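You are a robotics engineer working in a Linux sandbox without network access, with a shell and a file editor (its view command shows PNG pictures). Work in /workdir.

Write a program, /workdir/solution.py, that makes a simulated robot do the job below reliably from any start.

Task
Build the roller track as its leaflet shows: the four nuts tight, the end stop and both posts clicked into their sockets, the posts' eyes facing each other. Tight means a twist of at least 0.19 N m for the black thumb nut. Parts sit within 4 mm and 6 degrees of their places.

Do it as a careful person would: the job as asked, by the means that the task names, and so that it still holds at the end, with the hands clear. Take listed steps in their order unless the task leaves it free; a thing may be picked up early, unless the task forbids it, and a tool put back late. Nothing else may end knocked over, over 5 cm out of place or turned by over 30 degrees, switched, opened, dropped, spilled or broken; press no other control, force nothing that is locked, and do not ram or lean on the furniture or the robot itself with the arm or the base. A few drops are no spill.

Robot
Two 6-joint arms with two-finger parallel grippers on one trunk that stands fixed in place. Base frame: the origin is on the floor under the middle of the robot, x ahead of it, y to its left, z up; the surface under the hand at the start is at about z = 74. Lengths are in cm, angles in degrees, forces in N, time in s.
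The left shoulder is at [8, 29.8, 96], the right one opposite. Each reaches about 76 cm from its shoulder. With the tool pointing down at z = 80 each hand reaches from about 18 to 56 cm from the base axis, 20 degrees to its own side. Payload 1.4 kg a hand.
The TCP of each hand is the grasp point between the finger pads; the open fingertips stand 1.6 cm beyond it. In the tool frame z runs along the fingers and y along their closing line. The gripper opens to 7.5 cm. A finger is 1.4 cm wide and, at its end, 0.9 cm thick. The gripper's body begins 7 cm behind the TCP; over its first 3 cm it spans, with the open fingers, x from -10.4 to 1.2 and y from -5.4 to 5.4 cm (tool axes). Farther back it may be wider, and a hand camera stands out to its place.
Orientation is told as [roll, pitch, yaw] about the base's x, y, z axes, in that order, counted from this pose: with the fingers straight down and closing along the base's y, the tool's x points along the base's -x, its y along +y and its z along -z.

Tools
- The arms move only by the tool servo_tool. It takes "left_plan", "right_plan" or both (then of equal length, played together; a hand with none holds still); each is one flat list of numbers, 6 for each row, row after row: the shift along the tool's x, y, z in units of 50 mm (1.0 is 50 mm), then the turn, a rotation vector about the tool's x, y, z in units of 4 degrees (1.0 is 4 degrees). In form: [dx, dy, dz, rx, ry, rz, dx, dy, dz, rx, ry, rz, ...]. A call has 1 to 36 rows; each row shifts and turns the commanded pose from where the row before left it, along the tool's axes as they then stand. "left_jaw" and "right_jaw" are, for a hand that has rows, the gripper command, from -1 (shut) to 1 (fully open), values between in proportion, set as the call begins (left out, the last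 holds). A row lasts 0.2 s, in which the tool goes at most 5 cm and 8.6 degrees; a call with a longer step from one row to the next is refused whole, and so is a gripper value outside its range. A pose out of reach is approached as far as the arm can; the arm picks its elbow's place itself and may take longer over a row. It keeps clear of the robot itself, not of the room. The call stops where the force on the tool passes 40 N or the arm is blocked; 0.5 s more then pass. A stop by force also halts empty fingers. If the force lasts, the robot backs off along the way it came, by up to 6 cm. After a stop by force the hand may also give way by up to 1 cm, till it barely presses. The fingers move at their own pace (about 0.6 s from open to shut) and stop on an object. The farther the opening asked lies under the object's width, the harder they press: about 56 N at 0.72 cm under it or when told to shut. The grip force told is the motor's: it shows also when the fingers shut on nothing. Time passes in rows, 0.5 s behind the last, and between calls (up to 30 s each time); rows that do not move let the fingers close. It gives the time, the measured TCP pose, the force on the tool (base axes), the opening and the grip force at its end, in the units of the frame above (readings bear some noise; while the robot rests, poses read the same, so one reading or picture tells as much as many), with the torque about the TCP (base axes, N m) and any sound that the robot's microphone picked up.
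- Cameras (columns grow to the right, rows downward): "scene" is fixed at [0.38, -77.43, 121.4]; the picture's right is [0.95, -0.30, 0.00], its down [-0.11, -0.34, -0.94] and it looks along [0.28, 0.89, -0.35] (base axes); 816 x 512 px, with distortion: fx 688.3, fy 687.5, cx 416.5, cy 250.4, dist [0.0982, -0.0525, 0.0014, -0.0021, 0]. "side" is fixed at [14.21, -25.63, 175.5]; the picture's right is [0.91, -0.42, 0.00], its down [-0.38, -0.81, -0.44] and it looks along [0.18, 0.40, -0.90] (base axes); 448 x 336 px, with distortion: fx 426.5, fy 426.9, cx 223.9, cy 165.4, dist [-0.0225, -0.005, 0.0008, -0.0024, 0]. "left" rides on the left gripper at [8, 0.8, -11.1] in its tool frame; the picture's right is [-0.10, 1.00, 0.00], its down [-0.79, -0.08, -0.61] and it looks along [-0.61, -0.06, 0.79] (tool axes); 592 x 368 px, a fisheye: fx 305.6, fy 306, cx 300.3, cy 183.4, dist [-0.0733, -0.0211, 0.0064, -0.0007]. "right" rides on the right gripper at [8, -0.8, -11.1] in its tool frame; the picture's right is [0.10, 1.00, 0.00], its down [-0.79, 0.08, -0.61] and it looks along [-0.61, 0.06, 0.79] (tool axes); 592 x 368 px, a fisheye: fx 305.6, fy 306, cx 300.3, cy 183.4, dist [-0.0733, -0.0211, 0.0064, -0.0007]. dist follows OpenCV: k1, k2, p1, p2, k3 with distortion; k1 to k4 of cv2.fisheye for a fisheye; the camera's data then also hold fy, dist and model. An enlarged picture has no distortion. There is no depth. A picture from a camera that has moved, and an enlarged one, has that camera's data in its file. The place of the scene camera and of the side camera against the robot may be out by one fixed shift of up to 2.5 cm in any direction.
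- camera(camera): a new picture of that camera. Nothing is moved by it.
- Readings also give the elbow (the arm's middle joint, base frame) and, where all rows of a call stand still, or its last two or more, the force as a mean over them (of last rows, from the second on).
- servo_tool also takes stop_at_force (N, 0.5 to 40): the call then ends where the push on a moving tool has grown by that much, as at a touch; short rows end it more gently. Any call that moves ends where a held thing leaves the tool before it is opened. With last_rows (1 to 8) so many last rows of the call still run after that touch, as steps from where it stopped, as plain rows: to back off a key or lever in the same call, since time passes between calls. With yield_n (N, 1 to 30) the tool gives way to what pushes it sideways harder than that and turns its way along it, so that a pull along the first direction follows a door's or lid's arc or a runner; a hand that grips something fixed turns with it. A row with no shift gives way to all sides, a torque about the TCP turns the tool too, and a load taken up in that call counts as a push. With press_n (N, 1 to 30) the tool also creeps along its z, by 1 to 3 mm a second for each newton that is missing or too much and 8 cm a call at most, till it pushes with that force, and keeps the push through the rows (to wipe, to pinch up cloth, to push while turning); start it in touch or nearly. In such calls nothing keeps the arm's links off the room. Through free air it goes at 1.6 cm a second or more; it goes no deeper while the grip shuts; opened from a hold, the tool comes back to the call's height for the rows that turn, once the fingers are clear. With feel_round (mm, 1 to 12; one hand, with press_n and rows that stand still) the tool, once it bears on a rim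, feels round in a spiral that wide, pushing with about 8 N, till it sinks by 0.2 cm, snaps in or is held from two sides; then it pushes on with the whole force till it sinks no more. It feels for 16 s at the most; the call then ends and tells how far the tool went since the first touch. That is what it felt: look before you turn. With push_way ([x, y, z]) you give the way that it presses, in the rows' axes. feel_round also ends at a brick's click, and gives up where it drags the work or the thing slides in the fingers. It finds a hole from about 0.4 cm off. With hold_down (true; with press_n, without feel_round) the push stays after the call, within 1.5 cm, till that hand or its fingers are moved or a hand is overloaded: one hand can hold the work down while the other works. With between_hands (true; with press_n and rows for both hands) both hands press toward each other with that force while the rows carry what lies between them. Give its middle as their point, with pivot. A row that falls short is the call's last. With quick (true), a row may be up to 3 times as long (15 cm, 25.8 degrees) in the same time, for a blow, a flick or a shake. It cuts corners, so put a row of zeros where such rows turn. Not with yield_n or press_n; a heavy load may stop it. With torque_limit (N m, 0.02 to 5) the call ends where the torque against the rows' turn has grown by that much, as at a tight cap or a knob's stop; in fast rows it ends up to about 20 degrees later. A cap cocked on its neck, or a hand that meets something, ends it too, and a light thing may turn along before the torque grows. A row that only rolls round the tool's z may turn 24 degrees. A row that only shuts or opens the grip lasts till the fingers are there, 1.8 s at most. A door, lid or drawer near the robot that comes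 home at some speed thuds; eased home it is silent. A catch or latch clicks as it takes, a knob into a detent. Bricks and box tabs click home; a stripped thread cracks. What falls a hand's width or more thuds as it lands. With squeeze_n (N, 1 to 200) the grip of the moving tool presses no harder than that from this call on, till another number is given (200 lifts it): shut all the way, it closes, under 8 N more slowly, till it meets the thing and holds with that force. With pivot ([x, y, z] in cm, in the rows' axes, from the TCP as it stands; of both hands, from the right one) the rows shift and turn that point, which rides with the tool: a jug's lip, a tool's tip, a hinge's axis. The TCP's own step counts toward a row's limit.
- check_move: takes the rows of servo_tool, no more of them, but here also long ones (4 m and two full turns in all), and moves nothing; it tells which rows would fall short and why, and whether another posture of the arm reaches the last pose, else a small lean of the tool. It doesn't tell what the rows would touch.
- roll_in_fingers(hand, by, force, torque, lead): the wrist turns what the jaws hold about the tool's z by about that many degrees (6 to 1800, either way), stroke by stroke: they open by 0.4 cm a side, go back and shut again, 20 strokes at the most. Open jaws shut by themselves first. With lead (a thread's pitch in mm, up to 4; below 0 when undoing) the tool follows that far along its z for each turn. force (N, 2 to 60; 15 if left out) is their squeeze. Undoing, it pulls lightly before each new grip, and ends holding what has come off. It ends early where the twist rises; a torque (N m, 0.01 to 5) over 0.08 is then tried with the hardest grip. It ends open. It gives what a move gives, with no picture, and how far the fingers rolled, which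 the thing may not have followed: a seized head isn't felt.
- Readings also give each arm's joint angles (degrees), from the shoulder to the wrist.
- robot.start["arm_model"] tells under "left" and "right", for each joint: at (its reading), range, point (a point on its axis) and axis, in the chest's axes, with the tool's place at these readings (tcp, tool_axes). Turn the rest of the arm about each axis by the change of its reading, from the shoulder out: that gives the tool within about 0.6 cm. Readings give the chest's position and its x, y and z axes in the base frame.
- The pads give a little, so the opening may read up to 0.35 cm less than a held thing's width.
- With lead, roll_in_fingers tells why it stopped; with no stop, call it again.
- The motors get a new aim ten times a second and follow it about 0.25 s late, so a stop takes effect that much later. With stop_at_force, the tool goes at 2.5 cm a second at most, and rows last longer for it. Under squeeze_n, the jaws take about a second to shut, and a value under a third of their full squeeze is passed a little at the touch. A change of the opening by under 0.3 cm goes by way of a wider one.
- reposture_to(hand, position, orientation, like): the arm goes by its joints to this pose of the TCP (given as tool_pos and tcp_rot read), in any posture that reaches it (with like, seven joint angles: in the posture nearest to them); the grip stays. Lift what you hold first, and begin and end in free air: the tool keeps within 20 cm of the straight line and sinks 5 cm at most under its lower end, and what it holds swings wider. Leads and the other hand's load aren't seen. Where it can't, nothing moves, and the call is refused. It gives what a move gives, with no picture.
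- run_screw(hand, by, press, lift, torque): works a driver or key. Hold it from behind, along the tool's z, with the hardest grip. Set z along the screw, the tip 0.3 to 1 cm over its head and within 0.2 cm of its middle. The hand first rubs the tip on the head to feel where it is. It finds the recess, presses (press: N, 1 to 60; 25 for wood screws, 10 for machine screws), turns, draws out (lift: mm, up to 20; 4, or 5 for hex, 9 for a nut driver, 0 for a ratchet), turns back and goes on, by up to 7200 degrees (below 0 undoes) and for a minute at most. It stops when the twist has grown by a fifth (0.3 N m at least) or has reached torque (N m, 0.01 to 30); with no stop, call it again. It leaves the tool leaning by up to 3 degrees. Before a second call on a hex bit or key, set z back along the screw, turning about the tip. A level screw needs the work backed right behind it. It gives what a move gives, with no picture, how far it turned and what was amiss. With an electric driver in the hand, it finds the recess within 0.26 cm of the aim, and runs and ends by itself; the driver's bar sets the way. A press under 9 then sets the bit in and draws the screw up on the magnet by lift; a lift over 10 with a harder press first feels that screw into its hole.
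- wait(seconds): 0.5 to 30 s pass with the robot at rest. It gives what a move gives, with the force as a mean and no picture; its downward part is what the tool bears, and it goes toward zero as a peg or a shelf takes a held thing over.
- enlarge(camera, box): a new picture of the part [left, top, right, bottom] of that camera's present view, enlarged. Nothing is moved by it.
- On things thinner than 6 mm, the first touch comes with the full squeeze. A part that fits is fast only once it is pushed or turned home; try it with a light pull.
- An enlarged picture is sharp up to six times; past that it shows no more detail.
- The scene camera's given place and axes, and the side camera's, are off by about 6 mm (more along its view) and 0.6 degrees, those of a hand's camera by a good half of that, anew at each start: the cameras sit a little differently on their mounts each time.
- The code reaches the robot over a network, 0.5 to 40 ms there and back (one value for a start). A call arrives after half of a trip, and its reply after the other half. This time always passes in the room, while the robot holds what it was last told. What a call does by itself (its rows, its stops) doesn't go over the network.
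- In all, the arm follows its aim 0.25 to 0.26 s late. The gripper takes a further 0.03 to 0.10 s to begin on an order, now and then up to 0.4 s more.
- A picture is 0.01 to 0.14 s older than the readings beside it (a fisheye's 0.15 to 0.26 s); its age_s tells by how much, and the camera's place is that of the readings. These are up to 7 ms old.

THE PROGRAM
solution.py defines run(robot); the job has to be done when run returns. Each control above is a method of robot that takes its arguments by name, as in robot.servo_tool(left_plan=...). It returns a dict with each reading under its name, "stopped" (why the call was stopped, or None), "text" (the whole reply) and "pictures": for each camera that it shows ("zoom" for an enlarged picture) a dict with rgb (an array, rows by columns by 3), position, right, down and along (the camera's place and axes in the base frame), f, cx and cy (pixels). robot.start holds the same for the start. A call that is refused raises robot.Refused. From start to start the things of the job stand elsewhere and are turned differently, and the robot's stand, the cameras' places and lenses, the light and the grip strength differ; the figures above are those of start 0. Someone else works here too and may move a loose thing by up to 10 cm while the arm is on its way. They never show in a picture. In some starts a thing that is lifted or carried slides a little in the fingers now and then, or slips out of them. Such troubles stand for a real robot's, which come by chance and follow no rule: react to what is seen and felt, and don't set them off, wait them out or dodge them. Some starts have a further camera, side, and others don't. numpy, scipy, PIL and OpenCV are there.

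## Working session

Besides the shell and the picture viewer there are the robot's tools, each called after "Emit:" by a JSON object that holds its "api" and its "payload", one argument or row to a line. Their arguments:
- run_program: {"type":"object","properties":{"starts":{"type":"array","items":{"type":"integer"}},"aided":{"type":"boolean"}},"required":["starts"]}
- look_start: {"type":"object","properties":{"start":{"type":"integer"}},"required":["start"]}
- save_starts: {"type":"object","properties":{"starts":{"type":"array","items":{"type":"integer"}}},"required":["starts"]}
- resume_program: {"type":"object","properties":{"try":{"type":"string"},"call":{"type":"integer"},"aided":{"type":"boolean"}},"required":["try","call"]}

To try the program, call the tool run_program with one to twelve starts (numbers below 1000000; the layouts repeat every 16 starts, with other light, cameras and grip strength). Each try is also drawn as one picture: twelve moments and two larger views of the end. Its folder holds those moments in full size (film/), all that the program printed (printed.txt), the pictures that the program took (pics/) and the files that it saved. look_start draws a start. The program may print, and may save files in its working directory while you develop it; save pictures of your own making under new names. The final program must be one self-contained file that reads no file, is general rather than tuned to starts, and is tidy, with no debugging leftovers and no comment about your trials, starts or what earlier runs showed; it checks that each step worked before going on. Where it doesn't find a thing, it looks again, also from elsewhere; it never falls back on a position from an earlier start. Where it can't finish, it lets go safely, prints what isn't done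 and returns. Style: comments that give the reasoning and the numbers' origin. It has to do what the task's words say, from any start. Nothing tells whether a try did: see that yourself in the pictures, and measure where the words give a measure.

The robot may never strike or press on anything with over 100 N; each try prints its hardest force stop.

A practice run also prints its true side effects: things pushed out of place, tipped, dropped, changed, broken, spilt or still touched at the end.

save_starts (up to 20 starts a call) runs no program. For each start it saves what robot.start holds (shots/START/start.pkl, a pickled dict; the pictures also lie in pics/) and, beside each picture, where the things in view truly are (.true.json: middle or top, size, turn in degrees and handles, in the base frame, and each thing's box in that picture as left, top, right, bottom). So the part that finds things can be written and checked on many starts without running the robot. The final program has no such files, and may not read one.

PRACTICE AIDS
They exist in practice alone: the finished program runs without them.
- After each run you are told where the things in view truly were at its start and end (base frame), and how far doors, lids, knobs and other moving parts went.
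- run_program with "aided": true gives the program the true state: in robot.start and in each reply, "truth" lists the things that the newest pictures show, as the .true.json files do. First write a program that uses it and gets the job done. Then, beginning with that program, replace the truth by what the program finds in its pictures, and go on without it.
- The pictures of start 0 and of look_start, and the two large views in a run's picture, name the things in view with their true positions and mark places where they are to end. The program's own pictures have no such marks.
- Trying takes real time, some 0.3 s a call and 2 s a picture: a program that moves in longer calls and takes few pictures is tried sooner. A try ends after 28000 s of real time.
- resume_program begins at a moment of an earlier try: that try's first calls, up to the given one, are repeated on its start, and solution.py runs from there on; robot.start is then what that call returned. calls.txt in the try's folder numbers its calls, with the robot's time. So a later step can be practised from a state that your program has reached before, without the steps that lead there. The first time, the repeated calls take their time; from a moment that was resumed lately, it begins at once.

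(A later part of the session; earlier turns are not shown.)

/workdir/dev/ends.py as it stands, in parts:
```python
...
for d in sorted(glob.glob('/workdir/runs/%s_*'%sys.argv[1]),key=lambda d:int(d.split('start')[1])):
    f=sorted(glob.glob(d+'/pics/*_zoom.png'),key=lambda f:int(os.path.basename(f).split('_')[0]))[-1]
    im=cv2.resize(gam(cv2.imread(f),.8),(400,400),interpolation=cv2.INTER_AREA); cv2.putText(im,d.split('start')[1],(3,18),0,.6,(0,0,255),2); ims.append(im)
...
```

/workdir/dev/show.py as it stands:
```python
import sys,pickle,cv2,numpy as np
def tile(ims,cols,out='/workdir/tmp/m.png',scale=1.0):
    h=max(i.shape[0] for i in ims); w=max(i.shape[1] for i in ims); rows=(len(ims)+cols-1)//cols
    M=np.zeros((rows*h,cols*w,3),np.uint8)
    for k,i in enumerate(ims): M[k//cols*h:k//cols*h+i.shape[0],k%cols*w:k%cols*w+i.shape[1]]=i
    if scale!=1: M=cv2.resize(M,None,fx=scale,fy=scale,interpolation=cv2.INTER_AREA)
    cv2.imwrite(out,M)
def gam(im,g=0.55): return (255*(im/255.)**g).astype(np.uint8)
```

Emit:
{"api": "run_program", "payload": {
  "starts": [73,74,75,76,77,78,79,80,81,82,83,84]
}}

```text
start 73: the program ran to its end; ended at 2218 s after 1195 calls; force stops 0; side effects: none; picture: runs/038_start73/film.png
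truly, at the start (base frame, cm): track bed middle [37.8, 10.5, 77.9], turned -96.0 degrees; notched side plate middle [50.8, 20.1, 77.1], turned -88.0 degrees; guide rail middle [57.8, -12.7, 74.6], turned -93.0 degrees; notched side plate middle [56.0, 20.3, 77.1], turned -88.0 degrees; guide rail middle [61.9, -16.5, 74.6], turned -89.0 degrees; track roller middle [34.9, -9.6, 76.0], turned -91.0 degrees; track roller middle [34.9, -13.2, 76.0], turned -91.0 degrees; track roller middle [34.8, -16.8, 76.0], turned -91.0 degrees; track roller middle [34.7, -20.4, 76.0], turned -91.0 degrees; track roller middle [34.7, -24.0, 76.0], turned -91.0 degrees; black thumb nut middle [54.9, 3.4, 74.7], turned 102.0 degrees; black thumb nut middle [50.5, -4.1, 74.7], turned 51.0 degrees; black thumb nut middle [27.2, -8.2, 74.7], turned -176.0 degrees; black thumb nut middle [57.7, -31.7, 74.7], turned 152.0 degrees; light sender middle [44.2, -22.5, 78.2], turned 92.0 degrees; reflector post middle [48.7, -28.4, 78.2], turned -112.0 degrees
truly, at the end (base frame, cm): track bed middle [37.8, 10.5, 77.9], turned -96.0 degrees; notched side plate middle [41.4, 10.2, 77.3], turned 84.0 degrees; guide rail middle [41.3, 10.2, 80.2], turned -96.0 degrees; notched side plate middle [34.1, 10.9, 77.3], turned 84.0 degrees; guide rail middle [34.1, 10.9, 80.2], turned -96.0 degrees; track roller middle [38.6, 17.7, 78.4], turned -96.0 degrees; track roller middle [38.0, 14.2, 78.4], turned -96.0 degrees; track roller middle [37.8, 10.6, 78.4], turned -96.0 degrees; track roller middle [37.2, 7.0, 78.4], turned -96.0 degrees; track roller middle [36.9, 3.4, 78.4], turned -96.0 degrees; black thumb nut middle [33.1, 0.1, 81.5], turned 38.0 degrees; black thumb nut middle [42.4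, 20.9, 81.5], turned -74.0 degrees; black thumb nut middle [40.2, -0.6, 81.5], turned 139.0 degrees; black thumb nut middle [35.3, 21.6, 81.5], turned 147.0 degrees; light sender middle [31.6, 11.1, 79.2], turned -96.0 degrees; reflector post middle [43.9, 9.9, 79.2], turned -95.0 degrees
Trouble while putting in a rail: the rail does not go in
Trouble while putting in a rail: the rail does not go in
All parts are put in.

start 74: the program ran to its end; ended at 2262 s after 1090 calls; force stops 0; side effects: none; picture: runs/038_start74/film.png
truly, at the start (base frame, cm): track bed middle [35.5, 19.5, 77.9], turned -89.0 degrees; notched side plate middle [53.3, 30.4, 77.1], turned -107.0 degrees; guide rail middle [57.4, -4.0, 74.6], turned -90.0 degrees; notched side plate middle [58.2, 28.9, 77.1], turned -107.0 degrees; guide rail middle [61.9, 0.1, 74.6], turned -91.0 degrees; track roller middle [35.7, 0.5, 76.0], turned -98.0 degrees; track roller middle [35.2, -3.1, 76.0], turned -98.0 degrees; track roller middle [34.7, -6.6, 76.0], turned -98.0 degrees; track roller middle [34.1, -10.2, 76.0], turned -98.0 degrees; track roller middle [33.6, -13.8, 76.0], turned -98.0 degrees; black thumb nut middle [44.8, 0.9, 74.7], turned -87.0 degrees; black thumb nut middle [46.7, -9.8, 74.7], turned -63.0 degrees; black thumb nut middle [53.4, 15.5, 74.7], turned -101.0 degrees; black thumb nut middle [52.1, -4.0, 74.7], turned 174.0 degrees; light sender middle [53.0, -9.9, 78.2], turned 68.0 degrees; reflector post middle [49.7, 0.8, 78.2], turned -98.0 degrees
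truly, at the end (base frame, cm): track bed middle [35.5, 20.2, 77.9], turned -90.0 degrees; notched side plate middle [39.1, 20.3, 77.3], turned 90.0 degrees; guide rail middle [39.0, 20.2, 80.2], turned -90.0 degrees; notched side plate middle [31.9, 20.2, 77.3], turned -90.0 degrees; guide rail middle [31.8, 20.3, 80.2], turned -90.0 degrees; track roller middle [35.4, 27.5, 78.4], turned -90.0 degrees; track roller middle [35.3, 23.9, 78.4], turned -90.0 degrees; track roller middle [35.3, 20.3, 78.4], turned -90.0 degrees; track roller middle [35.3, 16.7, 78.4], turned -90.0 degrees; track roller middle [35.4, 13.1, 78.4], turned -90.0 degrees; black thumb nut middle [39.1, 31.1, 81.5], turned -83.0 degrees; black thumb nut middle [32.0, 9.4, 81.5], turned 101.0 degrees; black thumb nut middle [39.2, 9.5, 81.5], turned -93.0 degrees; black thumb nut middle [31.9, 31.0, 81.5], turned -22.0 degrees; light sender middle [29.4, 20.2, 79.2], turned -90.0 degrees; reflector post middle [41.7, 20.3, 79.2], turned -90.0 degrees
Trouble while putting in a nut: the nut is not on its stud
Trouble while putting in a nut: the nut is not on its stud
Trouble while putting in a nut: the nut is not on its stud
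Trouble while putting in a nut: the nut is not on its stud
Trouble while putting in a nut: the nut is not on its stud
All parts are put in.

start 75: the program ran to its end; ended at 2046 s after 991 calls; force stops 0; side effects: none; picture: runs/038_start75/film.png
truly, at the start (base frame, cm): track bed middle [37.7, 10.5, 77.9], turned -97.0 degrees; notched side plate middle [52.9, 11.8, 77.1], turned -89.0 degrees; guide rail middle [57.8, -12.6, 74.6], turned -84.0 degrees; notched side plate middle [58.1, 11.9, 77.1], turned -89.0 degrees; guide rail middle [63.7, -16.7, 74.6], turned -88.0 degrees; track roller middle [34.0, -9.2, 76.0], turned -94.0 degrees; track roller middle [33.7, -12.8, 76.0], turned -94.0 degrees; track roller middle [33.5, -16.4, 76.0], turned -94.0 degrees; track roller middle [33.2, -20.0, 76.0], turned -94.0 degrees; track roller middle [33.0, -23.6, 76.0], turned -94.0 degrees; black thumb nut middle [42.9, -8.0, 74.7], turned 29.0 degrees; black thumb nut middle [30.2, -29.2, 74.7], turned 10.0 degrees; black thumb nut middle [43.1, -24.3, 74.7], turned -7.0 degrees; black thumb nut middle [49.7, -8.3, 74.7], turned -119.0 degrees; light sender middle [39.3, -30.2, 78.2], turned -88.0 degrees; reflector post middle [63.3, 15.0, 78.2], turned -144.0 degrees
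truly, at the end (base frame, cm): track bed middle [37.7, 10.5, 77.9], turned -97.0 degrees; notched side plate middle [41.3, 10.1, 77.3], turned 83.0 degrees; guide rail middle [41.3, 10.1, 80.2], turned -97.0 degrees; notched side plate middle [34.1, 10.9, 77.3], turned -97.0 degrees; guide rail middle [34.2, 11.0, 80.2], turned -97.0 degrees; track roller middle [38.5, 17.6, 78.4], turned -96.0 degrees; track roller middle [38.1, 14.1, 78.4], turned -97.0 degrees; track roller middle [37.6, 10.5, 78.4], turned -97.0 degrees; track roller middle [37.2, 6.9, 78.4], turned -97.0 degrees; track roller middle [36.8, 3.3, 78.4], turned -96.0 degrees; black thumb nut middle [40.1, -0.6, 81.5], turned 36.0 degrees; black thumb nut middle [42.6, 20.8, 81.5], turned -22.0 degrees; black thumb nut middle [35.4, 21.7, 81.5], turned -26.0 degrees; black thumb nut middle [32.9, 0.2, 81.5], turned -60.0 degrees; light sender middle [31.6, 11.2, 79.2], turned -97.0 degrees; reflector post middle [43.9, 9.8, 79.2], turned -98.0 degrees
All parts are put in.

start 76: the program ran to its end; ended at 1713 s after 735 calls; force stops 0; side effects: none; picture: runs/038_start76/film.png
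truly, at the start (base frame, cm): track bed middle [32.6, 13.9, 77.9], turned -88.0 degrees; notched side plate middle [48.6, 20.2, 77.1], turned -72.0 degrees; guide rail middle [52.9, -6.2, 74.6], turned -88.0 degrees; notched side plate middle [53.6, 21.8, 77.1], turned -72.0 degrees; guide rail middle [57.6, -15.4, 74.6], turned -93.0 degrees; track roller middle [27.9, -3.7, 76.0], turned -88.0 degrees; track roller middle [28.1, -7.3, 76.0], turned -88.0 degrees; track roller middle [28.2, -10.9, 76.0], turned -88.0 degrees; track roller middle [28.3, -14.5, 76.0], turned -88.0 degrees; track roller middle [28.4, -18.1, 76.0], turned -88.0 degrees; black thumb nut middle [47.4, -11.1, 74.7], turned -150.0 degrees; black thumb nut middle [36.7, -12.3, 74.7], turned -108.0 degrees; black thumb nut middle [45.3, 5.6, 74.7], turned -164.0 degrees; black thumb nut middle [42.5, -22.5, 74.7], turned -87.0 degrees; light sender middle [48.2, -6.1, 78.2], turned -102.0 degrees; reflector post middle [42.1, -7.2, 78.2], turned 137.0 degrees
truly, at the end (base frame, cm): track bed middle [32.6, 13.9, 77.9], turned -88.0 degrees; notched side plate middle [36.2, 14.1, 77.3], turned -88.0 degrees; guide rail middle [29.0, 13.9, 80.2], turned -88.0 degrees; notched side plate middle [28.9, 13.8, 77.3], turned -88.0 degrees; guide rail middle [36.2, 14.1, 80.2], turned -88.0 degrees; track roller middle [32.2, 21.2, 78.4], turned -88.0 degrees; track roller middle [32.3, 17.6, 78.4], turned -88.0 degrees; track roller middle [32.4, 14.0, 78.4], turned -88.0 degrees; track roller middle [32.7, 10.4, 78.4], turned -88.0 degrees; track roller middle [32.7, 6.8, 78.4], turned -88.0 degrees; black thumb nut middle [28.8, 21.8, 81.5], turned -156.0 degrees; black thumb nut middle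 [35.8, 24.8, 81.5], turned 165.0 degrees; black thumb nut middle [36.5, 3.2, 81.5], turned 17.0 degrees; black thumb nut middle [29.3, 3.0, 81.5], turned -28.0 degrees; light sender middle [48.2, -6.1, 78.2], turned -102.0 degrees; reflector post middle [42.1, -7.2, 78.2], turned 137.0 degrees
Trouble while putting in a nut: the nut is not on its stud
Trouble while putting in a nut: the nut cannot be brought to its seat from where it seems to be
Trouble while putting in a nut: the nut cannot be brought to its seat from where it seems to be
Trouble while putting in a nut: the nut cannot be brought to its seat from where it seems to be
Trouble while putting in a nut: the nut cannot be brought to its seat from where it seems to be
Stopped: a nut could not be put in
Not done: nut, stop, reflector, sender

start 77: the program ran to its end; ended at 1564 s after 715 calls; force stops 0; side effects: track nut2 is still touched; picture: runs/038_start77/film.png
truly, at the start (base frame, cm): track bed middle [30.4, 8.3, 77.9], turned -90.0 degrees; notched side plate middle [42.0, 17.1, 77.1], turned -91.0 degrees; guide rail middle [52.2, -17.0, 74.6], turned -83.0 degrees; notched side plate middle [47.2, 17.0, 77.1], turned -91.0 degrees; guide rail middle [57.8, -13.9, 74.6], turned -90.0 degrees; track roller middle [28.2, -9.7, 76.0], turned -90.0 degrees; track roller middle [28.2, -13.3, 76.0], turned -90.0 degrees; track roller middle [28.2, -16.9, 76.0], turned -90.0 degrees; track roller middle [28.2, -20.5, 76.0], turned -90.0 degrees; track roller middle [28.2, -24.1, 76.0], turned -90.0 degrees; black thumb nut middle [55.9, 6.8, 74.7], turned -2.0 degrees; black thumb nut middle [38.8, -7.8, 74.7], turned 50.0 degrees; black thumb nut middle [44.2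, -28.9, 74.7], turned 64.0 degrees; black thumb nut middle [27.2, -29.7, 74.7], turned 50.0 degrees; light sender middle [55.6, 14.1, 78.2], turned 48.0 degrees; reflector post middle [37.3, -29.0, 78.2], turned 59.0 degrees
truly, at the end (base frame, cm): track bed middle [30.3, 8.3, 77.9], turned -90.0 degrees; notched side plate middle [33.9, 8.3, 77.3], turned 90.0 degrees; guide rail middle [33.8, 8.2, 80.2], turned -90.0 degrees; notched side plate middle [26.6, 8.3, 77.3], turned 90.0 degrees; guide rail middle [26.7, 8.2, 80.2], turned 90.0 degrees; track roller middle [30.1, 15.5, 78.4], turned -90.0 degrees; track roller middle [30.2, 11.8, 78.4], turned 90.0 degrees; track roller middle [30.2, 8.3, 78.4], turned 90.0 degrees; track roller middle [30.2, 4.7, 78.4], turned 90.0 degrees; track roller middle [30.3, 1.1, 78.4], turned -90.0 degrees; black thumb nut middle [26.7, -2.5, 81.5], turned 21.0 degrees; black thumb nut middle [33.9, -2.5, 81.5], turned 107.0 degrees; black thumb nut middle [35.3, -37.9, 101.2], turned 143.0 degrees; black thumb nut middle [33.8, 19.1, 81.5], turned 28.0 degrees; light sender middle [55.6, 14.1, 78.2], turned 48.0 degrees; reflector post middle [37.3, -29.0, 78.2], turned 59.0 degrees
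Trouble while putting in a plate: the plate slipped out of the fingers
Trouble while putting in a nut: the nut does not show where it was
Trouble while putting in a nut: a move is out of reach
Stopped: a move is out of reach
Not done: nut, stop, reflector, sender

start 78: the program ran to its end; ended at 2145 s after 940 calls; force stops 0; side effects: none; picture: runs/038_start78/film.png
truly, at the start (base frame, cm): track bed middle [43.9, 24.3, 77.9], turned -89.0 degrees; notched side plate middle [56.4, 27.2, 77.1], turned -94.0 degrees; guide rail middle [59.6, -3.0, 74.6], turned -90.0 degrees; notched side plate middle [61.5, 26.8, 77.1], turned -94.0 degrees; guide rail middle [66.0, -0.2, 74.6], turned -83.0 degrees; track roller middle [39.3, 6.5, 76.0], turned -90.0 degrees; track roller middle [39.3, 2.9, 76.0], turned -90.0 degrees; track roller middle [39.3, -0.7, 76.0], turned -90.0 degrees; track roller middle [39.3, -4.3, 76.0], turned -90.0 degrees; track roller middle [39.3, -7.9, 76.0], turned -90.0 degrees; black thumb nut middle [57.3, 13.1, 74.7], turned -77.0 degrees; black thumb nut middle [39.7, -13.6, 74.7], turned -155.0 degrees; black thumb nut middle [47.3, -11.8, 74.7], turned -28.0 degrees; black thumb nut middle [54.6, 5.4, 74.7], turned -145.0 degrees; light sender middle [66.9, 36.2, 78.2], turned -24.0 degrees; reflector post middle [47.1, -4.4, 78.2], turned -9.0 degrees
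truly, at the end (base frame, cm): track bed middle [43.9, 24.6, 77.9], turned -89.0 degrees; notched side plate middle [47.6, 24.7, 77.3], turned 91.0 degrees; guide rail middle [47.5, 24.7, 80.2], turned -89.0 degrees; notched side plate middle [40.3, 24.5, 77.3], turned 91.0 degrees; guide rail middle [40.4, 24.5, 80.2], turned -89.0 degrees; track roller middle [43.6, 31.8, 78.4], turned -89.0 degrees; track roller middle [44.0, 28.2, 78.4], turned -89.0 degrees; track roller middle [44.0, 24.6, 78.4], turned -89.0 degrees; track roller middle [43.9, 21.0, 78.4], turned -89.0 degrees; track roller middle [44.0, 17.4, 78.4], turned -89.0 degrees; black thumb nut middle [47.8, 13.9, 81.5], turned 167.0 degrees; black thumb nut middle [40.6, 13.7, 81.5], turned 163.0 degrees; black thumb nut middle [40.1, 35.3, 81.5], turned 34.0 degrees; black thumb nut middle [47.3, 35.5, 81.5], turned 82.0 degrees; light sender middle [37.8, 24.4, 79.2], turned -89.0 degrees; reflector post middle [50.1, 24.7, 79.2], turned -89.0 degrees
Trouble while putting in a nut: the nut is not on its stud
All parts are put in.

start 79: the program ran to its end; ended at 1951 s after 928 calls; force stops 0; side effects: none; picture: runs/038_start79/film.png
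truly, at the start (base frame, cm): track bed middle [32.3, 15.2, 77.9], turned -100.0 degrees; notched side plate middle [46.2, 19.2, 77.1], turned -92.0 degrees; guide rail middle [52.7, -6.3, 74.6], turned -91.0 degrees; notched side plate middle [51.4, 19.0, 77.1], turned -92.0 degrees; guide rail middle [56.3, -5.0, 74.6], turned -91.0 degrees; track roller middle [31.7, -3.7, 76.0], turned -92.0 degrees; track roller middle [31.6, -7.3, 76.0], turned -92.0 degrees; track roller middle [31.5, -10.9, 76.0], turned -92.0 degrees; track roller middle [31.3, -14.5, 76.0], turned -92.0 degrees; track roller middle [31.2, -18.1, 76.0], turned -92.0 degrees; black thumb nut middle [48.3, 4.7, 74.7], turned -152.0 degrees; black thumb nut middle [42.8, -3.8, 74.7], turned 118.0 degrees; black thumb nut middle [46.0, -16.4, 74.7], turned 139.0 degrees; black thumb nut middle [35.5, -24.8, 74.7], turned -46.0 degrees; light sender middle [56.9, 10.5, 78.2], turned -100.0 degrees; reflector post middle [26.8, -24.2, 78.2], turned -86.0 degrees
truly, at the end (base frame, cm): track bed middle [32.3, 15.2, 77.9], turned -100.0 degrees; notched side plate middle [35.9, 14.5, 77.3], turned 80.0 degrees; guide rail middle [35.9, 14.5, 80.2], turned -100.0 degrees; notched side plate middle [28.8, 15.7, 77.3], turned 80.0 degrees; guide rail middle [28.8, 15.7, 80.2], turned -100.0 degrees; track roller middle [33.6, 22.2, 78.4], turned -100.0 degrees; track roller middle [32.9, 18.7, 78.4], turned -100.0 degrees; track roller middle [32.3, 15.1, 78.4], turned -100.0 degrees; track roller middle [31.7, 11.5, 78.4], turned -100.0 degrees; track roller middle [30.9, 8.0, 78.4], turned -100.0 degrees; black thumb nut middle [33.9, 3.9, 81.5], turned -141.0 degrees; black thumb nut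 middle [26.9, 5.2, 81.5], turned 169.0 degrees; black thumb nut middle [37.8, 25.1, 81.5], turned 72.0 degrees; black thumb nut middle [30.7, 26.4, 81.5], turned -13.0 degrees; light sender middle [26.3, 16.3, 79.2], turned -100.0 degrees; reflector post middle [38.4, 14.1, 79.2], turned -100.0 degrees
All parts are put in.

start 80: the program ran to its end; ended at 1595 s after 649 calls; force stops 0; side effects: none; picture: runs/038_start80/film.png
truly, at the start (base frame, cm): track bed middle [31.3, 27.6, 77.9], turned -95.0 degrees; notched side plate middle [50.4, 30.7, 77.1], turned -111.0 degrees; guide rail middle [50.0, -5.5, 74.6], turned -90.0 degrees; notched side plate middle [55.3, 28.8, 77.1], turned -111.0 degrees; guide rail middle [57.3, 5.8, 74.6], turned -96.0 degrees; track roller middle [29.3, 6.5, 76.0], turned -90.0 degrees; track roller middle [29.3, 2.9, 76.0], turned -90.0 degrees; track roller middle [29.3, -0.7, 76.0], turned -90.0 degrees; track roller middle [29.3, -4.3, 76.0], turned -90.0 degrees; track roller middle [29.3, -7.9, 76.0], turned -90.0 degrees; black thumb nut middle [39.8, 8.9, 74.7], turned 82.0 degrees; black thumb nut middle [39.9, -10.7, 74.7], turned -100.0 degrees; black thumb nut middle [21.8, -5.5, 74.7], turned -131.0 degrees; black thumb nut middle [42.1, -16.2, 74.7], turned -91.0 degrees; light sender middle [45.4, 6.0, 78.2], turned 102.0 degrees; reflector post middle [43.0, -2.4, 78.2], turned -102.0 degrees
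truly, at the end (base frame, cm): track bed middle [31.3, 27.6, 77.9], turned -95.0 degrees; notched side plate middle [34.9, 27.4, 77.3], turned 85.0 degrees; guide rail middle [27.7, 27.9, 80.2], turned 85.0 degrees; notched side plate middle [27.7, 28.0, 77.3], turned 85.0 degrees; guide rail middle [34.8, 27.3, 80.2], turned 85.0 degrees; track roller middle [31.8, 34.8, 78.4], turned -95.0 degrees; track roller middle [31.5, 31.3, 78.4], turned -95.0 degrees; track roller middle [31.1, 27.7, 78.4], turned -95.0 degrees; track roller middle [30.8, 24.2, 78.4], turned -95.0 degrees; track roller middle [30.5, 20.5, 78.4], turned -95.0 degrees; black thumb nut middle [34.0, 16.5, 81.5], turned 126.0 degrees; black thumb nut middle [26.8, 17.2, 81.5], turned -79.0 degrees; black thumb nut middle [21.8, -5.5, 74.7], turned -131.0 degrees; black thumb nut middle [35.8, 38.1, 81.5], turned 3.0 degrees; light sender middle [45.4, 6.0, 78.2], turned 102.0 degrees; reflector post middle [43.0, -2.4, 78.2], turned -102.0 degrees
Trouble while putting in a nut: the nut cannot be brought to its seat from where it seems to be
Trouble while putting in a nut: the nut cannot be brought to its seat from where it seems to be
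Trouble while putting in a nut: the nut cannot be brought to its seat from where it seems to be
Trouble while putting in a nut: the nut cannot be brought to its seat from where it seems to be
Trouble while putting in a nut: the nut cannot be brought to its seat from where it seems to be
Stopped: a nut could not be put in
Not done: nut, stop, reflector, sender

start 81: the program ran to its end; ended at 2049 s after 961 calls; force stops 0; side effects: none; picture: runs/038_start81/film.png
truly, at the start (base frame, cm): track bed middle [43.9, 29.2, 77.9], turned -93.0 degrees; notched side plate middle [57.0, 21.1, 77.1], turned -91.0 degrees; guide rail middle [61.7, -4.5, 74.6], turned -91.0 degrees; notched side plate middle [62.2, 21.0, 77.1], turned -91.0 degrees; guide rail middle [67.2, -9.8, 74.6], turned -94.0 degrees; track roller middle [38.8, 2.6, 76.0], turned -83.0 degrees; track roller middle [39.2, -1.0, 76.0], turned -83.0 degrees; track roller middle [39.7, -4.5, 76.0], turned -83.0 degrees; track roller middle [40.1, -8.1, 76.0], turned -83.0 degrees; track roller middle [40.6, -11.7, 76.0], turned -83.0 degrees; black thumb nut middle [41.1, 11.2, 74.7], turned -69.0 degrees; black thumb nut middle [48.2, -11.5, 74.7], turned 85.0 degrees; black thumb nut middle [55.5, -16.2, 74.7], turned 92.0 degrees; black thumb nut middle [57.5, 2.1, 74.7], turned -31.0 degrees; light sender middle [48.3, -4.6, 78.2], turned 26.0 degrees; reflector post middle [68.8, 32.8, 78.2], turned 125.0 degrees
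truly, at the end (base frame, cm): track bed middle [43.9, 29.2, 77.9], turned -93.0 degrees; notched side plate middle [47.5, 29.1, 77.3], turned 87.0 degrees; guide rail middle [47.4, 29.0, 80.2], turned 87.0 degrees; notched side plate middle [40.3, 29.5, 77.3], turned 87.0 degrees; guide rail middle [40.3, 29.5, 80.2], turned -93.0 degrees; track roller middle [44.3, 36.5, 78.4], turned -93.0 degrees; track roller middle [44.0, 32.9, 78.4], turned -93.0 degrees; track roller middle [43.8, 29.3, 78.4], turned -93.0 degrees; track roller middle [43.7, 25.7, 78.4], turned -93.0 degrees; track roller middle [43.4, 22.1, 78.4], turned -93.0 degrees; black thumb nut middle [46.9, 18.3, 81.5], turned -13.0 degrees; black thumb nut middle [48.1, 39.8, 81.5], turned 143.0 degrees; black thumb nut middle [40.9, 40.2, 81.5], turned 151.0 degrees; black thumb nut middle [39.7, 18.7, 81.5], turned -71.0 degrees; light sender middle [37.8, 29.6, 79.2], turned -93.0 degrees; reflector post middle [50.1, 28.9, 79.2], turned -93.0 degrees
All parts are put in.

start 82: the program ran to its end; ended at 1872 s after 917 calls; force stops 0; side effects: none; picture: runs/038_start82/film.png
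truly, at the start (base frame, cm): track bed middle [33.9, 32.3, 77.9], turned -95.0 degrees; notched side plate middle [46.7, 31.0, 77.1], turned -90.0 degrees; guide rail middle [53.2, 2.1, 74.6], turned 93.0 degrees; notched side plate middle [51.9, 31.0, 77.1], turned -90.0 degrees; guide rail middle [58.2, 8.5, 74.6], turned -87.0 degrees; track roller middle [31.1, 12.6, 76.0], turned -91.0 degrees; track roller middle [31.1, 9.0, 76.0], turned -91.0 degrees; track roller middle [31.1, 5.4, 76.0], turned -91.0 degrees; track roller middle [31.0, 1.8, 76.0], turned -91.0 degrees; track roller middle [31.0, -1.8, 76.0], turned -91.0 degrees; black thumb nut middle [57.1, 28.2, 74.7], turned 37.0 degrees; black thumb nut middle [50.3, 44.9, 74.7], turned 158.0 degrees; black thumb nut middle [45.5, 4.1, 74.7], turned 36.0 degrees; black thumb nut middle [33.3, -7.6, 74.7], turned 103.0 degrees; light sender middle [56.7, 23.6, 78.2], turned 83.0 degrees; reflector post middle [42.4, 14.3, 78.2], turned -72.0 degrees
truly, at the end (base frame, cm): track bed middle [33.8, 32.3, 77.9], turned -95.0 degrees; notched side plate middle [37.4, 32.0, 77.3], turned 85.0 degrees; guide rail middle [37.3, 32.0, 80.2], turned 85.0 degrees; notched side plate middle [30.2, 32.6, 77.3], turned 85.0 degrees; guide rail middle [30.2, 32.5, 80.2], turned -95.0 degrees; track roller middle [34.4, 39.5, 78.4], turned -95.0 degrees; track roller middle [34.0, 36.0, 78.4], turned -95.0 degrees; track roller middle [33.8, 32.4, 78.4], turned -95.0 degrees; track roller middle [33.4, 28.8, 78.4], turned -95.0 degrees; track roller middle [33.2, 25.2, 78.4], turned -95.0 degrees; black thumb nut middle [31.1, 43.4, 81.5], turned 10.0 degrees; black thumb nut middle [36.5, 21.2, 81.5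], turned 37.0 degrees; black thumb nut middle [38.3, 42.8, 81.5], turned 79.0 degrees; black thumb nut middle [29.3, 21.8, 81.5], turned -46.0 degrees; light sender middle [27.7, 32.8, 79.2], turned -95.0 degrees; reflector post middle [39.9, 31.8, 79.2], turned -94.0 degrees
All parts are put in.

start 83: the program ran to its end; ended at 1960 s after 900 calls; force stops 0; side effects: none; picture: runs/038_start83/film.png
truly, at the start (base frame, cm): track bed middle [34.3, 36.5, 77.9], turned 91.0 degrees; notched side plate middle [50.2, 37.5, 77.1], turned -108.0 degrees; guide rail middle [50.5, -10.6, 74.6], turned -2.0 degrees; notched side plate middle [55.1, 35.9, 77.1], turned -108.0 degrees; guide rail middle [54.7, 6.8, 74.6], turned 120.0 degrees; track roller middle [29.8, 12.2, 76.0], turned -93.0 degrees; track roller middle [29.7, 8.6, 76.0], turned -93.0 degrees; track roller middle [29.5, 5.0, 76.0], turned -93.0 degrees; track roller middle [29.3, 1.4, 76.0], turned -93.0 degrees; track roller middle [29.2, -2.2, 76.0], turned -93.0 degrees; black thumb nut middle [58.4, 21.6, 74.7], turned 124.0 degrees; black thumb nut middle [20.4, 5.2, 74.7], turned -171.0 degrees; black thumb nut middle [22.4, 22.5, 74.7], turned -41.0 degrees; black thumb nut middle [22.5, -11.8, 74.7], turned -129.0 degrees; light sender middle [32.5, 19.0, 78.2], turned -160.0 degrees; reflector post middle [44.0, 20.0, 78.2], turned -4.0 degrees
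truly, at the end (base frame, cm): track bed middle [34.3, 36.5, 77.9], turned 91.0 degrees; notched side plate middle [30.7, 36.4, 77.3], turned -89.0 degrees; guide rail middle [37.9, 36.6, 80.2], turned -89.0 degrees; notched side plate middle [37.9, 36.5, 77.3], turned -89.0 degrees; guide rail middle [30.8, 36.4, 80.2], turned -89.0 degrees; track roller middle [34.5, 29.3, 78.4], turned -89.0 degrees; track roller middle [34.2, 32.9, 78.4], turned -89.0 degrees; track roller middle [34.1, 36.4, 78.4], turned -89.0 degrees; track roller middle [34.0, 40.0, 78.4], turned -89.0 degrees; track roller middle [34.0, 43.7, 78.4], turned -89.0 degrees; black thumb nut middle [30.4, 47.2, 81.5], turned -46.0 degrees; black thumb nut middle [38.2, 25.8, 81.5], turned -141.0 degrees; black thumb nut middle [37.6, 47.4, 81.5], turned 175.0 degrees; black thumb nut middle [31.0, 25.6, 81.5], turned -127.0 degrees; light sender middle [40.5, 36.6, 79.2], turned 91.0 degrees; reflector post middle [28.2, 36.3, 79.2], turned 91.0 degrees
Trouble while putting in a plate: the hand does not get down to the plate
Trouble while putting in a nut: the nut does not show where it was
All parts are put in.

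start 84: the program ran to its end; ended at 1918 s after 918 calls; force stops 0; side effects: none; picture: runs/038_start84/film.png
truly, at the start (base frame, cm): track bed middle [44.6, 27.1, 77.9], turned -90.0 degrees; notched side plate middle [59.2, 30.0, 77.1], turned -92.0 degrees; guide rail middle [62.9, 1.6, 74.6], turned -85.0 degrees; notched side plate middle [64.4, 29.8, 77.1], turned -92.0 degrees; guide rail middle [67.2, 1.0, 74.6], turned -90.0 degrees; track roller middle [42.4, 5.8, 76.0], turned -96.0 degrees; track roller middle [42.1, 2.3, 76.0], turned -96.0 degrees; track roller middle [41.7, -1.3, 76.0], turned -96.0 degrees; track roller middle [41.4, -4.9, 76.0], turned -96.0 degrees; track roller middle [41.0, -8.5, 76.0], turned -96.0 degrees; black thumb nut middle [32.0, 19.3, 74.7], turned 167.0 degrees; black thumb nut middle [31.9, -9.8, 74.7], turned -114.0 degrees; black thumb nut middle [55.4, 8.8, 74.7], turned -49.0 degrees; black thumb nut middle [45.4, -14.8, 74.7], turned -32.0 degrees; light sender middle [53.6, -7.6, 78.2], turned -113.0 degrees; reflector post middle [35.8, -14.8, 78.2], turned 65.0 degrees
truly, at the end (base frame, cm): track bed middle [44.6, 27.1, 77.9], turned -90.0 degrees; notched side plate middle [48.2, 27.1, 77.3], turned 90.0 degrees; guide rail middle [48.1, 27.0, 80.2], turned -90.0 degrees; notched side plate middle [40.9, 27.0, 77.3], turned 90.0 degrees; guide rail middle [41.0, 27.1, 80.2], turned -90.0 degrees; track roller middle [44.4, 34.3, 78.4], turned -90.0 degrees; track roller middle [44.4, 30.7, 78.4], turned -90.0 degrees; track roller middle [44.4, 27.1, 78.4], turned -90.0 degrees; track roller middle [44.5, 23.5, 78.4], turned -90.0 degrees; track roller middle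 [44.5, 19.8, 78.4], turned -90.0 degrees; black thumb nut middle [48.2, 16.3, 81.5], turned -7.0 degrees; black thumb nut middle [41.0, 16.3, 81.5], turned -51.0 degrees; black thumb nut middle [48.2, 37.9, 81.5], turned -52.0 degrees; black thumb nut middle [41.0, 37.9, 81.5], turned -8.0 degrees; light sender middle [38.4, 27.1, 79.2], turned -90.0 degrees; reflector post middle [50.7, 27.1, 79.2], turned -90.0 degrees
All parts are put in.
```

```bash
cd /workdir; cp solution.py tmp/solution_038.py; cp -r src tmp/src_038; ls runs/038_start74 runs/038_start74/pics | head -20; head -5 runs/038_start74/calls.txt | cut -c1-300; grep -c "not on its stud" runs/032*/printed.txt; cat runs/038_start74/printed.txt; sed -n 480,520p runs/038_start74/calls.txt | cut -c1-260
```

```text
runs/038_start74:
calls.txt
film
film.png
pics
printed.txt
solution.py

runs/038_start74/pics:
000_left.json
000_left.png
000_right.json
000_right.png
000_scene.json
000_scene.png
000_side.json
000_side.png
004_zoom.json
004_zoom.png
006_zoom.json
1 2.8 s servo_tool
2 5.4 s servo_tool
3 5.4 s enlarge
4 7.5 s servo_tool
5 7.5 s enlarge
runs/032_start60/printed.txt:0
runs/032_start61/printed.txt:0
runs/032_start62/printed.txt:0
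runs/032_start63/printed.txt:0
runs/032_start64/printed.txt:0
runs/032_start65/printed.txt:0
runs/032_start66/printed.txt:0
runs/032_start67/printed.txt:0
runs/032_start68/printed.txt:1
runs/032_start69/printed.txt:0
runs/032_start71/printed.txt:0
runs/032_start72/printed.txt:0
Trouble while putting in a nut: the nut is not on its stud
Trouble while putting in a nut: the nut is not on its stud
Trouble while putting in a nut: the nut is not on its stud
Trouble while putting in a nut: the nut is not on its stud
Trouble while putting in a nut: the nut is not on its stud
All parts are put in.
480 928.6 s enlarge
481 930.1 s enlarge
482 933.3 s servo_tool
483 933.3 s enlarge
484 933.6 s enlarge
485 935.5 s servo_tool
486 936.8 s servo_tool
487 938.1 s servo_tool
488 939.6 s servo_tool
489 939.6 s enlarge
490 939.9 s enlarge
491 942.0 s servo_tool
492 943.3 s servo_tool
493 944.6 s servo_tool
494 946.0 s servo_tool
495 946.0 s enlarge
496 946.3 s enlarge
497 948.2 s servo_tool
498 949.5 s servo_tool
499 949.5 s enlarge
500 949.8 s enlarge
501 951.8 s servo_tool
502 953.1 s servo_tool
503 954.4 s servo_tool
504 955.7 s servo_tool
505 957.0 s servo_tool
506 957.1 s enlarge
507 957.4 s enlarge
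508 959.6 s servo_tool
509 960.9 s servo_tool
510 962.2 s servo_tool
511 962.3 s enlarge
512 962.5 s enlarge
513 964.5 s servo_tool
514 964.5 s enlarge
515 964.8 s enlarge
516 967.1 s servo_tool
517 968.4 s servo_tool
518 969.8 s servo_tool
519 971.1 s servo_tool
520 971.1 s enlarge
```

View /workdir/runs/038_start76/film.png

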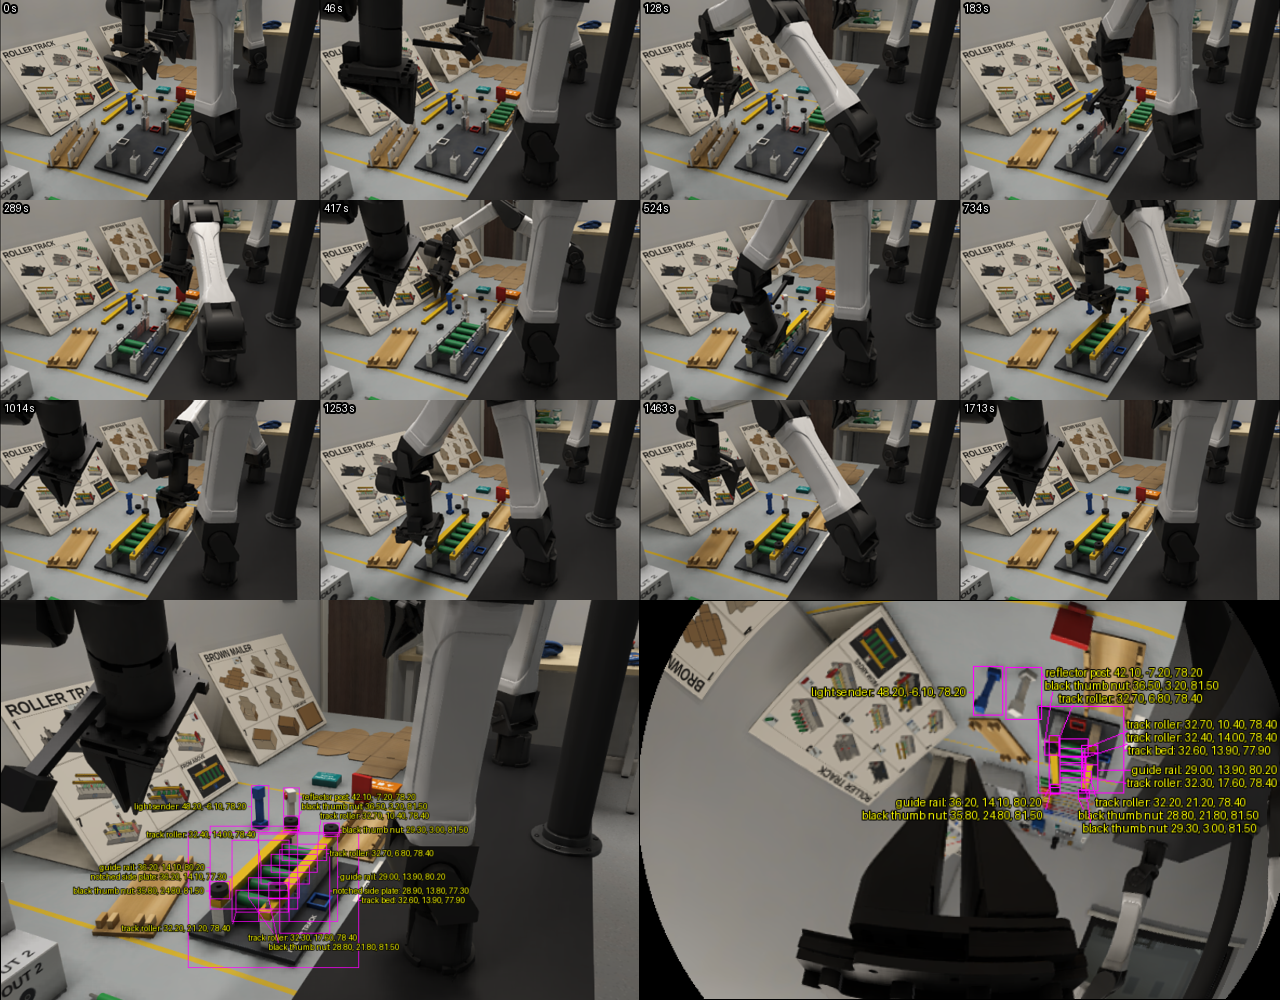

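```bash
cd /workdir/dev && cat > z.py <<'EOF'
import sys,glob,os,cv2,numpy as np,json
from show import tile,gam
# z.py run/start t0 t1 [size] : zoom pictures between two times
d='/workdir/runs/'+sys.argv[1].replace('/','_start'); t0,t1=map(float,sys.argv[2:4]); sz=int(sys.argv[4]) if len(sys.argv)>4 else 300
T=[float(l.split()[1]) for l in open(d+'/calls.txt') if 'enlarge' in l]; C=[l.split()[0] for l in open(d+'/calls.txt') if 'enlarge' in l]
fs=sorted(glob.glob(d+'/pics/*_zoom.png'),key=lambda f:int(os.path.basename(f).split('_')[0])); ims=[]
print(len(T),len(fs))
for t,c,f in zip(T,C,fs):
    if t0<=t<=t1:
        im=cv2.resize(gam(cv2.imread(f),0.7),(sz,sz),interpolation=cv2.INTER_AREA); cv2.putText(im,'%s %.0f'%(c,t),(3,14),0,.5,(0,0,255),1,cv2.LINE_AA); ims.append(im)
tile(ims,1500//sz)
EOF
awk '$4=="enlarge"{printf "%s:%s ",$1,$2}' ../runs/038_start76/calls.txt | tr ' ' '\n' | awk -F: '$2>1400' | tr '\n' ' '; cat ../runs/038_start76/pics/004_zoom.json; python3 z.py 038/76 1430 1560
```

```text
641:1401.7 642:1402.0 644:1404.4 645:1404.7 650:1422.2 656:1437.3 658:1440.8 661:1455.1 664:1462.9 667:1480.0 670:1488.6 673:1507.6 676:1515.2 678:1530.3 680:1532.7 682:1536.5 684:1550.0 686:1553.4 688:1560.0 690:1563.1 692:1566.5 695:1577.7 698:1585.5 700:1597.8 702:1600.2 704:1604.1 706:1618.2 708:1621.6 710:1629.0 712:1631.3 714:1635.2 716:1649.0 718:1652.4 720:1659.5 722:1661.8 725:1673.3 728:1681.1 730:1691.7 732:1694.0 734:1697.8 {"position": [28.16, 10.71, 108.32], "right": [0.0965, 0.9953, 0.0079], "down": [0.7326, -0.0763, 0.6764], "along": [0.6738, -0.0594, -0.7365], "f": 345.8, "cx": 295.3, "cy": 458.2, "age_s": 0.231}222 222
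```

View /workdir/tmp/m.png

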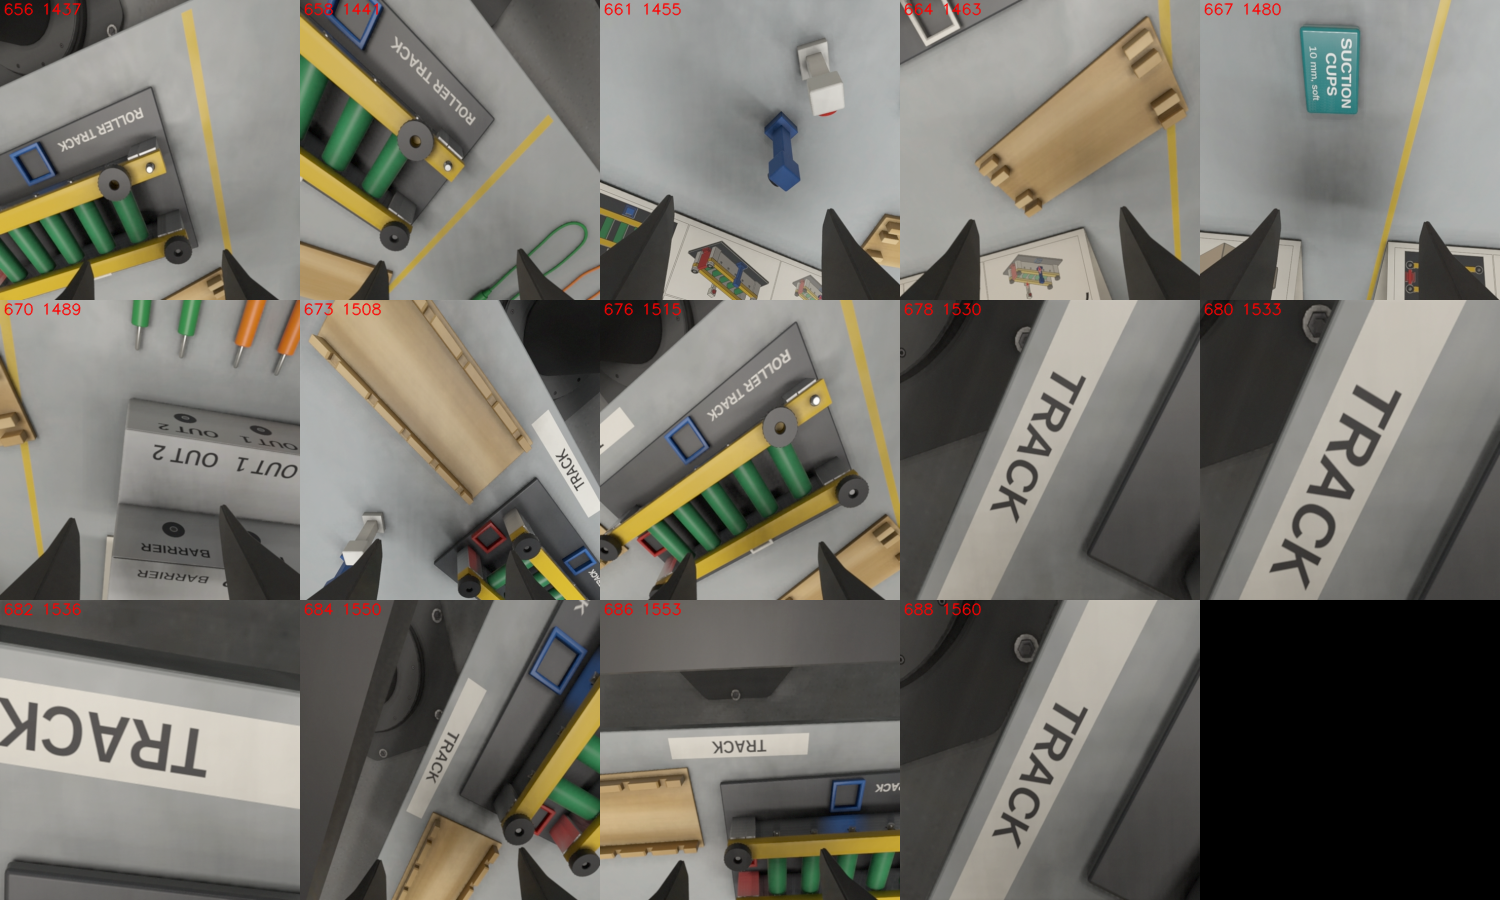

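```bash
cd /workdir/dev && python3 z.py 038/76 1365 1425 375; sed -n 612,656p ../runs/038_start76/calls.txt | awk '{printf "%s:%s:%s ",$1,$2,substr($4,1,1)}'
```

```text
222 222
612:1358.9:e 613:1360.3:s 614:1361.7:s 615:1363.0:s 616:1364.3:s 617:1365.6:s 618:1366.9:s 619:1368.7:s 620:1370.4:s 621:1370.4:e 622:1375.9:s 623:1375.9:e 624:1377.4:e 625:1385.2:s 626:1385.2:e 627:1385.6:e 628:1387.9:s 629:1389.2:s 630:1390.7:s 631:1390.7:e 632:1391.1:e 633:1393.3:s 634:1394.6:s 635:1396.0:s 636:1397.3:s 637:1397.3:e 638:1397.7:e 639:1400.3:s 640:1401.6:s 641:1401.7:e 642:1402.0:e 643:1404.3:s 644:1404.4:e 645:1404.7:e 646:1407.1:s 647:1408.8:s 648:1415.2:s 649:1422.2:s 650:1422.2:e 651:1425.8:s 652:1429.1:s 653:1430.6:s 654:1432.3:s 655:1437.3:s 656:1437.3:e 
```

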